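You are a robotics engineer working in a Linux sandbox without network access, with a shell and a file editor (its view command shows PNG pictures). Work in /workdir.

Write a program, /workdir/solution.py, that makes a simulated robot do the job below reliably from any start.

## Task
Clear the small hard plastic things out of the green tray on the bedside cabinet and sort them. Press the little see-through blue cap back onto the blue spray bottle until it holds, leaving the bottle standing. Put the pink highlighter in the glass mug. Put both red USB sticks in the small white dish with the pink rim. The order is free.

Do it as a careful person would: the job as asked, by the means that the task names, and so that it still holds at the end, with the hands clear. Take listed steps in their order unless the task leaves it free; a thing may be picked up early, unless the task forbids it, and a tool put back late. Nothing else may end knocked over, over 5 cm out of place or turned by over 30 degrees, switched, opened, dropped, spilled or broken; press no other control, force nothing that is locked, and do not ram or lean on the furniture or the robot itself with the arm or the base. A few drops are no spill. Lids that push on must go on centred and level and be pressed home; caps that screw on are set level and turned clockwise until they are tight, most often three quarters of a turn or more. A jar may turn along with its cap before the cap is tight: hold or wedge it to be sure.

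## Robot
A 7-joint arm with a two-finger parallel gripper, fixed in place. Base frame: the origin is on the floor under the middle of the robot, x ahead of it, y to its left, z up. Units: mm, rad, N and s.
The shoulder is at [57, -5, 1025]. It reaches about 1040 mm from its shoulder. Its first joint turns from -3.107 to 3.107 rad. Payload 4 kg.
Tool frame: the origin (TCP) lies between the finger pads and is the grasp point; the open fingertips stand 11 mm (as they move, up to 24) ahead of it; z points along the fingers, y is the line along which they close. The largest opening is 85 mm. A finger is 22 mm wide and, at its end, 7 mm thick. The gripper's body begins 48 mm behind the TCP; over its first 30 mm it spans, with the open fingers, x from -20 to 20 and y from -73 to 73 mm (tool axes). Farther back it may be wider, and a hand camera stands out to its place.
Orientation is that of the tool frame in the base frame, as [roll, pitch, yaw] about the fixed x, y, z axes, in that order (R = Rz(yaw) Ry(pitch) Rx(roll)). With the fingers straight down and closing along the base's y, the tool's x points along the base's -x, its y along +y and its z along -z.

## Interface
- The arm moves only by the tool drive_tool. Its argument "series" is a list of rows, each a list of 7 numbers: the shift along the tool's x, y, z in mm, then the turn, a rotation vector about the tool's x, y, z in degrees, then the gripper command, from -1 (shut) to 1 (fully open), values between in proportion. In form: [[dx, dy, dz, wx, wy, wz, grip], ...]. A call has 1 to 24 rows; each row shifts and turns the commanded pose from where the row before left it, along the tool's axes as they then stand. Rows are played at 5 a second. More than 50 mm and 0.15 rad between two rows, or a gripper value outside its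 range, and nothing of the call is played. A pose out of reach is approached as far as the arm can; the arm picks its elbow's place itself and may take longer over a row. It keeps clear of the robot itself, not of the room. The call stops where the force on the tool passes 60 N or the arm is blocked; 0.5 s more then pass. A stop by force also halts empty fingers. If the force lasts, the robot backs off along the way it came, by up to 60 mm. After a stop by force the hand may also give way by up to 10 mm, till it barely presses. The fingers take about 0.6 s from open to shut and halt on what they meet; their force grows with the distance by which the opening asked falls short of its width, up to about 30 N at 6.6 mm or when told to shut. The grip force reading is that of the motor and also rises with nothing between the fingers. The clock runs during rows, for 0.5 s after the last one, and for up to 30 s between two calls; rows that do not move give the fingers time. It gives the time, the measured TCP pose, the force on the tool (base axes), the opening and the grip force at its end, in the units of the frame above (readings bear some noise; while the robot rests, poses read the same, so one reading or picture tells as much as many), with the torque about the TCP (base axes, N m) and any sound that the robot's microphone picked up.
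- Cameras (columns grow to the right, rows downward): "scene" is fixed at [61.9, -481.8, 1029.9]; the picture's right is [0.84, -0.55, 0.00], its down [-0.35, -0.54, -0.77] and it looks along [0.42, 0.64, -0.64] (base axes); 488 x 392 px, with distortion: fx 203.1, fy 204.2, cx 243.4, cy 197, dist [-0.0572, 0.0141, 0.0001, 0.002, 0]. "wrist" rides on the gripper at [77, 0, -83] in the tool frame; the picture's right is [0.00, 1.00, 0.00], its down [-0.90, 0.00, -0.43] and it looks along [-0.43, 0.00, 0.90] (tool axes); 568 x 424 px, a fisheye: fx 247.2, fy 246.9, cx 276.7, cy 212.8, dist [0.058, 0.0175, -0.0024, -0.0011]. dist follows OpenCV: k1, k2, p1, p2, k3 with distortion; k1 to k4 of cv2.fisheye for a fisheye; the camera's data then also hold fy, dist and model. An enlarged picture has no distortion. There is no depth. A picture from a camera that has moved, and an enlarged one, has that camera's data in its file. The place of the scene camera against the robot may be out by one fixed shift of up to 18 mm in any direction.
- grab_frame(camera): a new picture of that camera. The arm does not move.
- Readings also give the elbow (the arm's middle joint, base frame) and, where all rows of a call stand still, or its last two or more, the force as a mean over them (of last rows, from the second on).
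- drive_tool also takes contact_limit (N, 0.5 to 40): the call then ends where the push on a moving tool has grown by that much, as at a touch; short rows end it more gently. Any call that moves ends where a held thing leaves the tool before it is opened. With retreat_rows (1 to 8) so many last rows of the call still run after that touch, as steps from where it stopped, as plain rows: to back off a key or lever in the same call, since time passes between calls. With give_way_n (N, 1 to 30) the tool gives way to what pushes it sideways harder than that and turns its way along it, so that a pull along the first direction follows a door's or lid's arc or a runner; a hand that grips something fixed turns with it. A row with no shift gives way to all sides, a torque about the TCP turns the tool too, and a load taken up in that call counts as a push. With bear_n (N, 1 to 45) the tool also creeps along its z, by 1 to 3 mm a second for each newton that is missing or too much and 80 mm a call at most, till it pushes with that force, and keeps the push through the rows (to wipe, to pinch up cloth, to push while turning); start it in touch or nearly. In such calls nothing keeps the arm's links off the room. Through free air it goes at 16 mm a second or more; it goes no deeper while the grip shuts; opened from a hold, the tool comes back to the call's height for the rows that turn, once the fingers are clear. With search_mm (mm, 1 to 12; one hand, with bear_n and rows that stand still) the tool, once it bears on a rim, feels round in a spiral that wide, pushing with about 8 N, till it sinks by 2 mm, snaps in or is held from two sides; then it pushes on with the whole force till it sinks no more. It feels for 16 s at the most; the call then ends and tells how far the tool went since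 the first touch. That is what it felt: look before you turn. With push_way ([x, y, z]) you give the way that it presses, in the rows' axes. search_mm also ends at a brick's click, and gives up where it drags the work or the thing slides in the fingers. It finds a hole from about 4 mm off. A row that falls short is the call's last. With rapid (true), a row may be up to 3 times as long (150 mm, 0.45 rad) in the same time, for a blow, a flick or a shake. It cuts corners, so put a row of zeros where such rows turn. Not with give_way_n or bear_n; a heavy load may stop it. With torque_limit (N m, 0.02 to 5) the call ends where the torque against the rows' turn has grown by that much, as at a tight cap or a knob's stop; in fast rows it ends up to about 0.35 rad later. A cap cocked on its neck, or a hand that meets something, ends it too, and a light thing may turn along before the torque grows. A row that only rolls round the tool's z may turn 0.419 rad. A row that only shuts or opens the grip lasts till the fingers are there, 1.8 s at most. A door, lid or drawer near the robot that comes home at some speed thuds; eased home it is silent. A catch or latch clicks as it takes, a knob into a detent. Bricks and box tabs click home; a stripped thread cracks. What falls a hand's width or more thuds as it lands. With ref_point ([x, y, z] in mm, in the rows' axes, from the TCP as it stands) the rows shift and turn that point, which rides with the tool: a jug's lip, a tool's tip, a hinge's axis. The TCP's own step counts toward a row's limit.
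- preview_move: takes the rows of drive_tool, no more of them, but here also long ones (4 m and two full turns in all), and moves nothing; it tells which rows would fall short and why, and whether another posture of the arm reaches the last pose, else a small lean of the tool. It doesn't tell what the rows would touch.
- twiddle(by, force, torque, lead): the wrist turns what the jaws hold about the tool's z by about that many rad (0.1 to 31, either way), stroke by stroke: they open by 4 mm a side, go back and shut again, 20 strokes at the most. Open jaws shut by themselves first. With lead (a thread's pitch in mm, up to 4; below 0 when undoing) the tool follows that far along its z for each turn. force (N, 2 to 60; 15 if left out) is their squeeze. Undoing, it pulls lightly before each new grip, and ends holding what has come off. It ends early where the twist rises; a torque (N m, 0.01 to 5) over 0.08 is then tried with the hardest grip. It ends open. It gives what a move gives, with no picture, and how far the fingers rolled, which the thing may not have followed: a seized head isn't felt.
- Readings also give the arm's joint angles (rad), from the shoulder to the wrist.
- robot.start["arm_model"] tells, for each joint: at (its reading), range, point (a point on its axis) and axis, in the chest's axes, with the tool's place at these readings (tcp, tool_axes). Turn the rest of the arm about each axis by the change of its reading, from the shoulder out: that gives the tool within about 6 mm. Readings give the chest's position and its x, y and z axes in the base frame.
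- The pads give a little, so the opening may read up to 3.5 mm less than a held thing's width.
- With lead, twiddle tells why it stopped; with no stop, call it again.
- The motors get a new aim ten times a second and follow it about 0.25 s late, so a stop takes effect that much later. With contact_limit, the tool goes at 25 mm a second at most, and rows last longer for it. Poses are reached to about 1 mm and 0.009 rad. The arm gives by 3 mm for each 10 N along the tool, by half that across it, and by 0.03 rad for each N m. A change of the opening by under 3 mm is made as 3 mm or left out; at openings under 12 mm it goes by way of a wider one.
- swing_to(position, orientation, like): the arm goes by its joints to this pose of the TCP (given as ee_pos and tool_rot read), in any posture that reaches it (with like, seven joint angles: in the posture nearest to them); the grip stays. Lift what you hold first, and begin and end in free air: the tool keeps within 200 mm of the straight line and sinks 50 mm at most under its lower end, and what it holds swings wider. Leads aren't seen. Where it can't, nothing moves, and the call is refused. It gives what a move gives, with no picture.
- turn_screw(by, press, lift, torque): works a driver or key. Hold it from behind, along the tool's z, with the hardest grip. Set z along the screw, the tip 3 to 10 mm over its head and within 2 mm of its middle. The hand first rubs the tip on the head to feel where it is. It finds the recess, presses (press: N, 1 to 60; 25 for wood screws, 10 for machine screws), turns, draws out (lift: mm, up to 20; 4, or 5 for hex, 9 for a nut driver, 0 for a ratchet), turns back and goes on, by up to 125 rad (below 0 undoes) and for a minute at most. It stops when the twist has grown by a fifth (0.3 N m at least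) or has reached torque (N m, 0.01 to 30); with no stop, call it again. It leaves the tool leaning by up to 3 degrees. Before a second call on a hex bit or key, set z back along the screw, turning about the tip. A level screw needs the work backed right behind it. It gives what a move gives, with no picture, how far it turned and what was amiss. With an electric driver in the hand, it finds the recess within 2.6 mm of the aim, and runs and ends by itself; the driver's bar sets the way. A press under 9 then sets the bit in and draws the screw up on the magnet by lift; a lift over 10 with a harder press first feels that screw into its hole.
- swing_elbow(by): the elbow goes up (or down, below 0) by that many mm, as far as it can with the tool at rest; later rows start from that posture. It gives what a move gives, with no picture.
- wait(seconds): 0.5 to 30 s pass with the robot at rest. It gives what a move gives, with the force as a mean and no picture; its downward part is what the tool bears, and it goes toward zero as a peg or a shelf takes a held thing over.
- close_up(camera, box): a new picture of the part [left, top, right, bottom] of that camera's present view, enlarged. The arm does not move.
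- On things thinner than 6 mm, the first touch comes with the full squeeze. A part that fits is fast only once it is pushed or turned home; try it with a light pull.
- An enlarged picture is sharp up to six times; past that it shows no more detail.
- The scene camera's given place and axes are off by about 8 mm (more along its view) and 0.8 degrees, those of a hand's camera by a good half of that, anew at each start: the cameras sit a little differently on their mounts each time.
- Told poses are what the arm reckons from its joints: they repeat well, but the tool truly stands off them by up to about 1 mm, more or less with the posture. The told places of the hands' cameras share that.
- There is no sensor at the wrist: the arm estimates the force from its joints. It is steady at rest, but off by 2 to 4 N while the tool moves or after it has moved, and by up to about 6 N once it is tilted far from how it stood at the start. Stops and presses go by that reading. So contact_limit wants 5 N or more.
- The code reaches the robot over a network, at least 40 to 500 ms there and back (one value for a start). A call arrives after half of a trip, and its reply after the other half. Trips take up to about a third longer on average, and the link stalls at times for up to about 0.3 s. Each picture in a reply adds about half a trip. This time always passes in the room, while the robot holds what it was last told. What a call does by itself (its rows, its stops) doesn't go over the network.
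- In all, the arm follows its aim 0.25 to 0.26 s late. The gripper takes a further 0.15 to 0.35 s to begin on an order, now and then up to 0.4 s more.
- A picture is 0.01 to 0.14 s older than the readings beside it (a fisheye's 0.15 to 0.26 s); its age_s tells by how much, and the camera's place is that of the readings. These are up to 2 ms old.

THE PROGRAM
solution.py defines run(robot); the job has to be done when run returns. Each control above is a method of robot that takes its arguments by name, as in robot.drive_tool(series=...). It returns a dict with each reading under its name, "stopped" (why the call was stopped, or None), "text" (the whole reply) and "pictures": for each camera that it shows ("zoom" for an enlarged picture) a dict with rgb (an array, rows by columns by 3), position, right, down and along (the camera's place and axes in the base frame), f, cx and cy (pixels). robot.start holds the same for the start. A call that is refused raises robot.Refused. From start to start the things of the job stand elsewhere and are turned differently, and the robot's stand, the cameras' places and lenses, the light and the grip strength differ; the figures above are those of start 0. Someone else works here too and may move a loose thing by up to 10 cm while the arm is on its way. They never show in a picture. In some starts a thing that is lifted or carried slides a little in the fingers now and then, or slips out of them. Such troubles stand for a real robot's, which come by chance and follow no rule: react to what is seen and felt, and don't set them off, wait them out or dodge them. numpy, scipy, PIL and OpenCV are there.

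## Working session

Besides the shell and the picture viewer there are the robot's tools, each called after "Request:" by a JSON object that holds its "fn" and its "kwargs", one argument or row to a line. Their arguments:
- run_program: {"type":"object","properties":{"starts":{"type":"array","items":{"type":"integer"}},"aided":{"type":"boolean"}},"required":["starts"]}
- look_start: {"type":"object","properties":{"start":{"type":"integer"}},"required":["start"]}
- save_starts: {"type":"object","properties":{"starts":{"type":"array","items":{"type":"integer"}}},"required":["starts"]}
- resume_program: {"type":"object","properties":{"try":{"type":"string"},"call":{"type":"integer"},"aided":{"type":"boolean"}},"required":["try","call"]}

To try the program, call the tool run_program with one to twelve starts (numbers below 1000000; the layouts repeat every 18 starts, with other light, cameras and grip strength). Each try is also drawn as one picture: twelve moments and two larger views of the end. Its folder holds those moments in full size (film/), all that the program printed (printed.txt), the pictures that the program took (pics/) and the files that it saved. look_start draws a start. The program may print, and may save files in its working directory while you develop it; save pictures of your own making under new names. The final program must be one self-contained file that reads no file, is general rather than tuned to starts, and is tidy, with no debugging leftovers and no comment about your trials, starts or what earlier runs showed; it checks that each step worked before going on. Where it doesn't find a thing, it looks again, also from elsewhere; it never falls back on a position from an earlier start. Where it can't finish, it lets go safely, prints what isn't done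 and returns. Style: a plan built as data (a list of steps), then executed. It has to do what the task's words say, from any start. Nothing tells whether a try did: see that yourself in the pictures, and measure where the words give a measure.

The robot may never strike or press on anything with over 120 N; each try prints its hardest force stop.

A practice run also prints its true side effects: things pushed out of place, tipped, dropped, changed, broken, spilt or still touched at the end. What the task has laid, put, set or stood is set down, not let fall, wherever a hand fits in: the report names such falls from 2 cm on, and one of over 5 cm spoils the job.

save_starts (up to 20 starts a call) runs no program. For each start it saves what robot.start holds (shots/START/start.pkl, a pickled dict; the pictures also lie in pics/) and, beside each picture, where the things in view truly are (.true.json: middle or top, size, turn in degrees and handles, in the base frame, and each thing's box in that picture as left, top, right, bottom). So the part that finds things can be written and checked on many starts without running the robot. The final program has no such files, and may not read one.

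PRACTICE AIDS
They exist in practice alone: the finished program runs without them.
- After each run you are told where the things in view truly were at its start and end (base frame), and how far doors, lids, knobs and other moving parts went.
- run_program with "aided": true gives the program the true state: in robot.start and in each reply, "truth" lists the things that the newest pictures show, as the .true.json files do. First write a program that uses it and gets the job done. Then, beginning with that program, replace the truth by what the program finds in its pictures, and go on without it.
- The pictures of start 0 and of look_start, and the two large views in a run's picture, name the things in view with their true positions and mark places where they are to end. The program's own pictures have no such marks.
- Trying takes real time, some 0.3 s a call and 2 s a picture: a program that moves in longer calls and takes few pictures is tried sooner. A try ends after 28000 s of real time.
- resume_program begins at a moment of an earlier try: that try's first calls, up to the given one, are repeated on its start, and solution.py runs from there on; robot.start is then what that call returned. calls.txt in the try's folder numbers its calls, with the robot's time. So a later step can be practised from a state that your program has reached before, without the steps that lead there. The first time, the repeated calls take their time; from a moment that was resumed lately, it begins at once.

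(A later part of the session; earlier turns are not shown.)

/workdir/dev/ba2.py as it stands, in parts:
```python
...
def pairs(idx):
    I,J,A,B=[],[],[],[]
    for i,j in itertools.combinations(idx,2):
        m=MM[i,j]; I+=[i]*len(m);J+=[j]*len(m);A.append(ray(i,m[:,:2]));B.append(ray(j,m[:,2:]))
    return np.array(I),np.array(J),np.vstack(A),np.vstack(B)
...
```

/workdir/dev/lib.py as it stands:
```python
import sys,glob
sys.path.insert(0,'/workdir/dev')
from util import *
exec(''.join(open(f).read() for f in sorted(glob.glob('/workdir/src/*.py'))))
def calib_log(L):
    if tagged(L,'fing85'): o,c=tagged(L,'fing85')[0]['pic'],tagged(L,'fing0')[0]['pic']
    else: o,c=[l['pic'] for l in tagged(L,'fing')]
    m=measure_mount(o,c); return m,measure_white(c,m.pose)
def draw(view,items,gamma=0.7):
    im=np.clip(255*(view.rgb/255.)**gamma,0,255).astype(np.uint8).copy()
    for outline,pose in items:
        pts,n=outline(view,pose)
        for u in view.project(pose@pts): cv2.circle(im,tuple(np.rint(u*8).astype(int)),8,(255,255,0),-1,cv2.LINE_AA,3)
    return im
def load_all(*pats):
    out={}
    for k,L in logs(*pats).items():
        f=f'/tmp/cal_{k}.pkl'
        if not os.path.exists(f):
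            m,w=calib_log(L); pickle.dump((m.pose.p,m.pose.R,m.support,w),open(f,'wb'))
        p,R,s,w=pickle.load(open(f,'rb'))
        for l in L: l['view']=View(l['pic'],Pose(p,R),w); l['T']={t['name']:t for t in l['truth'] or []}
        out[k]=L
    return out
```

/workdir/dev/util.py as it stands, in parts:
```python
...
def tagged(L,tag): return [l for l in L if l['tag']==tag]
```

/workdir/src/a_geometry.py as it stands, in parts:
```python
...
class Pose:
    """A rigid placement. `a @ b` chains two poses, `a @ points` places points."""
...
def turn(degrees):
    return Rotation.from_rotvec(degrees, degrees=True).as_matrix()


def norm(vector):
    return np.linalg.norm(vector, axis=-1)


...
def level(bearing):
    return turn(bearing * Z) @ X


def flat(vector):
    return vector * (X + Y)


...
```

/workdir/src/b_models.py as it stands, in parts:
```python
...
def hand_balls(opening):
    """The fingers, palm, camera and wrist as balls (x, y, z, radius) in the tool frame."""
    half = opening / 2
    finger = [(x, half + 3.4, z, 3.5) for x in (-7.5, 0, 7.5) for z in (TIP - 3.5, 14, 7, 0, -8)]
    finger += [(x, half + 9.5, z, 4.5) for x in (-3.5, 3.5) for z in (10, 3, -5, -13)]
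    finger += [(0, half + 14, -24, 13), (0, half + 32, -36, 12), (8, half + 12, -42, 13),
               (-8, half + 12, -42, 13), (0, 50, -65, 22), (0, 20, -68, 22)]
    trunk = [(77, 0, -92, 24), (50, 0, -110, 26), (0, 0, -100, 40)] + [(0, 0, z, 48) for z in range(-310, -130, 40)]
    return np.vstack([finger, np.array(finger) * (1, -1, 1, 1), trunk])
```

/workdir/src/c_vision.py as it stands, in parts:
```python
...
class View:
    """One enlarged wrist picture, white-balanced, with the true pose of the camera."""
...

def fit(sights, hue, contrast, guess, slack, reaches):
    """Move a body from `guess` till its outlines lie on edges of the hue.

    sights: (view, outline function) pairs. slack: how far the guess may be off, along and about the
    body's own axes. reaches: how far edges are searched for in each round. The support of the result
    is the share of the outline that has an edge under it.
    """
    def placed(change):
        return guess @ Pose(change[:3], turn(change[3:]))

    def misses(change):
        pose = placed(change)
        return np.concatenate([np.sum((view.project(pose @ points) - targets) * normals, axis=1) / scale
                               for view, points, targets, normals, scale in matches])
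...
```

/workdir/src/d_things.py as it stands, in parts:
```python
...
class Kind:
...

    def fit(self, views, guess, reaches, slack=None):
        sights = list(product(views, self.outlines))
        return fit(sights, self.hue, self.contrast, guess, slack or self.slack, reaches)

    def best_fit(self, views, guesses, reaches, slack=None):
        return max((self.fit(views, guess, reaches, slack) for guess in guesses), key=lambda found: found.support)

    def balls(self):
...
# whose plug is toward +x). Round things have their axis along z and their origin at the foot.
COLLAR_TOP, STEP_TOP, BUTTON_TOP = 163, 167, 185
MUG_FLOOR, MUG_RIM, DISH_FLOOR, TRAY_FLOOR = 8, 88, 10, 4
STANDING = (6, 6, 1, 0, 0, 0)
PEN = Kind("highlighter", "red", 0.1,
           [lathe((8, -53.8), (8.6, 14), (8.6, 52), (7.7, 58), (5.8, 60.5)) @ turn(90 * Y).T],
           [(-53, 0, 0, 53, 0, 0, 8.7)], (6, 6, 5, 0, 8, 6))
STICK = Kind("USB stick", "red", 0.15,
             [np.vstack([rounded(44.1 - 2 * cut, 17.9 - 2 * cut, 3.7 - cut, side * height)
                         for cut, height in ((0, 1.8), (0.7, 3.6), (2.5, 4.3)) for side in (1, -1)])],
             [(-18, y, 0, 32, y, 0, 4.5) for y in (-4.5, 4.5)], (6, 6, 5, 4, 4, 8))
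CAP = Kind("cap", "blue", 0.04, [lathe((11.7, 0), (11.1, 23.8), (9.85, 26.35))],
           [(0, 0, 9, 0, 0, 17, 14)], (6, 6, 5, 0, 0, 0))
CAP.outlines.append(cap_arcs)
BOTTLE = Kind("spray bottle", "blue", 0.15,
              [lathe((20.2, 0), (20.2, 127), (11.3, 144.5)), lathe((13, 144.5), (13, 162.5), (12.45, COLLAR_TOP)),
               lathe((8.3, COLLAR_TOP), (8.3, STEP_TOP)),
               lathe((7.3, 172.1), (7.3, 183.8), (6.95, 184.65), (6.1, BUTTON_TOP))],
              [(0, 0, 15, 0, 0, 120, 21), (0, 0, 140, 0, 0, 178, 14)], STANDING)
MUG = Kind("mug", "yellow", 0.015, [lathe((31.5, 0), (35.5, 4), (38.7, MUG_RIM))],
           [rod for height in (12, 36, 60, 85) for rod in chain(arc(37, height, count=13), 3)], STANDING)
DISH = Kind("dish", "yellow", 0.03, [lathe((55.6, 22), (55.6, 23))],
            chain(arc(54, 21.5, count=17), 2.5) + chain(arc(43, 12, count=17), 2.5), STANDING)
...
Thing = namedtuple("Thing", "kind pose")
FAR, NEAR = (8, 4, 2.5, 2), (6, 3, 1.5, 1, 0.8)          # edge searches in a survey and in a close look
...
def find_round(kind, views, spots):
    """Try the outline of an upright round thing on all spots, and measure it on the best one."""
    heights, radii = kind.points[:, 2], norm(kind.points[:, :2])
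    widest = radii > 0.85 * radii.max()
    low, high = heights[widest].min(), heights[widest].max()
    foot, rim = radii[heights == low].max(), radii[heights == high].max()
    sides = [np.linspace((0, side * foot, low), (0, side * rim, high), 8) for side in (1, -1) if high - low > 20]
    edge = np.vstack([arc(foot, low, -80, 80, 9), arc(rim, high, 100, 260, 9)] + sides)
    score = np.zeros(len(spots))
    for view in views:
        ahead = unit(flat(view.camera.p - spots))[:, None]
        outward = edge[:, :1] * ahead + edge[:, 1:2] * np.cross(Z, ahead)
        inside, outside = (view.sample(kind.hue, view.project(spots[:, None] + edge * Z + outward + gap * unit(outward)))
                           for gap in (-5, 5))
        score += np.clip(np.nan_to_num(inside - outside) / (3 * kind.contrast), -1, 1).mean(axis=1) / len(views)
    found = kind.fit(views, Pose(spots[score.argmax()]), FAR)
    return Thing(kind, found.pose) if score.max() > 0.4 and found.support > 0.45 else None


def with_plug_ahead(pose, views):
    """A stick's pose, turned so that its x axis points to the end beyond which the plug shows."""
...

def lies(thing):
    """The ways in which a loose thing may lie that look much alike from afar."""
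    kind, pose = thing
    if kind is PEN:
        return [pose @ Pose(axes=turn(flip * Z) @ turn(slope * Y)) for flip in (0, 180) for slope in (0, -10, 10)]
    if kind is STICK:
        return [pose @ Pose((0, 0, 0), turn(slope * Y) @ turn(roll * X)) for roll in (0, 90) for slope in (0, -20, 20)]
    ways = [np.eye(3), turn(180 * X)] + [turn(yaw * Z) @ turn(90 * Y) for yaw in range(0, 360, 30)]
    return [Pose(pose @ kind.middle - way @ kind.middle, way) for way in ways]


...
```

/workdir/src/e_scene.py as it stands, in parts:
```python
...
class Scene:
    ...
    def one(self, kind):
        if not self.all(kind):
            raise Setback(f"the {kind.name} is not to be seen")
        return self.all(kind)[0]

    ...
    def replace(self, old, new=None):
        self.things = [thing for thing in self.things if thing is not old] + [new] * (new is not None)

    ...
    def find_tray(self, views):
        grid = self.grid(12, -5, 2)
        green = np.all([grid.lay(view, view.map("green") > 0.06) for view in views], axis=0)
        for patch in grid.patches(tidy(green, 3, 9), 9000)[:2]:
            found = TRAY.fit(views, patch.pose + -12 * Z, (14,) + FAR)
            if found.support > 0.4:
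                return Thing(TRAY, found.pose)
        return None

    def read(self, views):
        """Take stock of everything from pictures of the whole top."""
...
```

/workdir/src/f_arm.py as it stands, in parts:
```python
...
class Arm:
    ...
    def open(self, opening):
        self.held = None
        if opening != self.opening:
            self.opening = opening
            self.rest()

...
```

```bash
cd /workdir; cp -r src /tmp/src_v1; python3 - <<'E'
import re
def sub(f,a,b,n=1):
    s=open(f).read(); assert a in s,(f,a); open(f,'w').write(s.replace(a,b) if n==0 else s.replace(a,b,n))
# geometry
sub('src/a_geometry.py','''def flat(vector):''','''def wrapped(angle):
    return (angle + 180) % 360 - 180


def flat(vector):''')
# hand
sub('src/b_models.py','(0, half + 32, -36, 12)','(0, half + 31, -36, 13)')
sub('src/b_models.py','''    trunk = [(77, 0, -92, 24), (50, 0, -110, 26), (0, 0, -100, 40)] + [(0, 0, z, 48) for z in range(-310, -130, 40)]
''','''    trunk = [(77, 0, -92, 24), (50, 0, -110, 26), (0, 0, -100, 40)]
    trunk += [(0, 0, z, 48) for z in range(-310, -130, 40)]
''')
# fit with pivot
sub('src/c_vision.py','def fit(sights, hue, contrast, guess, slack, reaches):','def fit(sights, hue, contrast, guess, slack, reaches, pivot=np.zeros(3)):')
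sub('src/c_vision.py','''    sights: (view, outline function) pairs. slack: how far the guess may be off, along and about the
    body's own axes. reaches: how far edges are searched for in each round. The support of the result
    is the share of the outline that has an edge under it.''','''    sights: (view, outline function) pairs. slack: how far the guess may be off, along and about the
    body's own axes through the pivot. reaches: how far edges are searched for in each round. The
    support of the result is the share of the outline that has an edge under it.''')
sub('src/c_vision.py','return guess @ Pose(change[:3], turn(change[3:]))','return guess @ Pose(pivot + change[:3], turn(change[3:])) @ Pose(-pivot)')
# things
sub('src/d_things.py','''    def fit(self, views, guess, reaches, slack=None):
        sights = list(product(views, self.outlines))
        return fit(sights, self.hue, self.contrast, guess, slack or self.slack, reaches)

    def best_fit(self, views, guesses, reaches, slack=None):
        return max((self.fit(views, guess, reaches, slack) for guess in guesses), key=lambda found: found.support)
''','''    def fit(self, views, guesses, reaches, slack=None, **options):
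        """The best of the fits that start from these guesses."""
        sights = list(product(views, self.outlines))
        fits = [fit(sights, self.hue, self.contrast, guess, slack or self.slack, reaches, **options)
                for guess in guesses]
        return max(fits, key=lambda found: found.support)

    def support(self, views, pose):
        """How well the outline at this very pose is borne out by the worst of these views."""
        return min(self.fit([view], [pose], (1.5,), (0,) * 6).support for view in views)
''')
sub('src/d_things.py','''COLLAR_TOP, STEP_TOP, BUTTON_TOP = 163, 167, 185
MUG_FLOOR, MUG_RIM, DISH_FLOOR, TRAY_FLOOR = 8, 88, 10, 4''','''COLLAR_TOP, SEAT, STEP_TOP, BUTTON_TOP = 163, 163.7, 167, 185
MUG_FLOOR, MUG_RIM, DISH_FLOOR, TRAY_FLOOR = 8, 88, 8, 4''')
sub('src/d_things.py','[(0, 0, 9, 0, 0, 17, 14)]','[(0, 0, 7, 0, 0, 19, 12.5)]')
sub('src/d_things.py','kind.fit(views, Pose(spots[score.argmax()]), FAR)','kind.fit(views, [Pose(spots[score.argmax()])], FAR)')
s=open('src/d_things.py').read()
i=s.index('def lies(thing):')
s=s[:i]+'''def upright(pose):
    return pose.R[2, 2] > 0.7


def measure(thing, views):
    """The thing as close views show it, however it lies, or None if it isn't there in all of them."""
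    kind, pose = thing
    if kind is PEN:
        lies = [turn(flip * Z) @ turn(slope * Y) for flip in (0, 180) for slope in (0, -10, 10)]
        found = kind.fit(views, [pose @ Pose(axes=lie) for lie in lies], NEAR)
    elif kind is STICK:
        lies = [turn(slope * Y) @ turn(roll * X) for roll in (0, 90) for slope in (0, -20, 20)]
        found = kind.fit(views, [pose @ Pose(axes=lie) for lie in lies], NEAR)
    elif kind is CAP:
        lies = [np.eye(3), turn(180 * X)] + [turn(yaw * Z) @ turn(90 * Y) for yaw in range(0, 360, 30)]
        guesses = [Pose(pose @ kind.middle - lie @ kind.middle, lie) for lie in lies]
        found = kind.fit(views, guesses[:1], NEAR)
        if found.support < 0.75:
            fallen = kind.fit(views, guesses[1:], NEAR, (6, 6, 6, 8, 8, 0), pivot=kind.middle)
            found = max(found, fallen, key=lambda one: one.support)
    else:
        found = kind.fit(views, [pose], NEAR if kind is BOTTLE else FAR)
    if kind.support(views, found.pose) < 0.3:
        return None
    return Thing(kind, with_plug_ahead(found.pose, views) if kind is STICK else found.pose)


'''
open('src/d_things.py','w').write(s)
sub('src/e_scene.py','TRAY.fit(views, patch.pose + -12 * Z, (14,) + FAR)','TRAY.fit(views, [patch.pose + -12 * Z], (14,) + FAR)')
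E
cat > /tmp/t1.py <<'E'
import sys; sys.path.insert(0,'/workdir/dev')
from lib import *
L=pickle.load(open('/workdir/runs/012_start0/log.pkl','rb'))
m=tagged(L,'mount')[0]
V={l['n']:View(l['pic'],Pose(m['p'],m['R']),m['white']) for l in tagged(L,'pic')}
rng=np.random.default_rng(0)
for kind,ns,p in ((MUG,(33,35),(784.5,162.2,472)),(DISH,(64,66),(536,99,472)),(DISH,(90,92),(536,99,472)),(BOTTLE,(132,134),(745,245,472)),(CAP,(123,125),(788,-152,476))):
    vs=[V[n] for n in ns]
    print(kind.name)
    for d in (0,6,10,15,20,30,50,80):
        out=[]
        for a in range(0,360,60):
            t=measure(Thing(kind,Pose(np.array(p)+d*level(a))),vs)
            out.append('   -    ' if t is None else '%4.0f/%.2f'%(norm(t.pose.p-p),kind.support(vs,t.pose)))
        print('  ',d,*out)
E
python3 /tmp/t1.py
```

```text
mug
   0    2/0.72    2/0.72    2/0.72    2/0.72    2/0.72    2/0.72
   6    2/0.72    2/0.72    2/0.72    2/0.72    2/0.72    2/0.72
   10    4/0.41    2/0.72    2/0.72    -        2/0.72    2/0.72
   15    -        8/0.43    -        -        1/0.67    -    
   20    -        -        -        -        -        -    
   30    -        -        -        -        -        -    
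   50    -        -        -        -        -        -    
   80    -        -        -        -        -        -    
dish
   0    3/0.85    3/0.85    3/0.85    3/0.85    3/0.85    3/0.85
   6    3/0.85    3/0.85    3/0.85    3/0.85    3/0.85    3/0.85
   10    3/0.85    3/0.85    3/0.85    3/0.85    3/0.85    3/0.85
   15    2/0.75    3/0.86    3/0.86    -        -        -    
   20    -        -        -        -        -        -    
   30    -        -        -        -        -        -    
   50    -        -        -        -        -        -    
   80    -        -        -        -        -        -    
dish
   0    3/0.83    3/0.83    3/0.83    3/0.83    3/0.83    3/0.83
   6    3/0.83    3/0.83    3/0.83    3/0.83    3/0.83    3/0.83
   10    3/0.83    3/0.83    3/0.83    3/0.83    3/0.83    3/0.83
   15    3/0.83    -        -        3/0.38    3/0.83    -    
   20    -        -        -        -        -        -    
   30    -        -        -        -        -        -    
   50    -        -        -        -        -        -    
   80    -        -        -        -        -        -    
spray bottle
   0    1/0.90    1/0.90    1/0.90    1/0.90    1/0.90    1/0.90
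   6    1/0.90    1/0.90    1/0.90    1/0.90    1/0.90    1/0.90
   10    1/0.90    1/0.90    1/0.90    -        0/0.89    -    
   15    -        1/0.90    -        -        -        -    
   20    -        -        -        -        -        -    
   30    -        -        -        -        -        -    
   50    -        -        -        -        -        -    
   80    -        -        -        -        -        -    
cap
   0    1/0.82    1/0.82    1/0.82    1/0.82    1/0.82    1/0.82
   6    1/0.82    1/0.82    1/0.82    1/0.82    1/0.82    1/0.82
   10    1/0.82    1/0.82    1/0.82    1/0.82    1/0.82    -    
   15    -        -        -        -        -        -    
   20    -        -        -        -        -        -    
   30    -        -        -        -        -        -    
   50    -        -        -        -        -        -    
   80    -        -        -        -        -        -    
```

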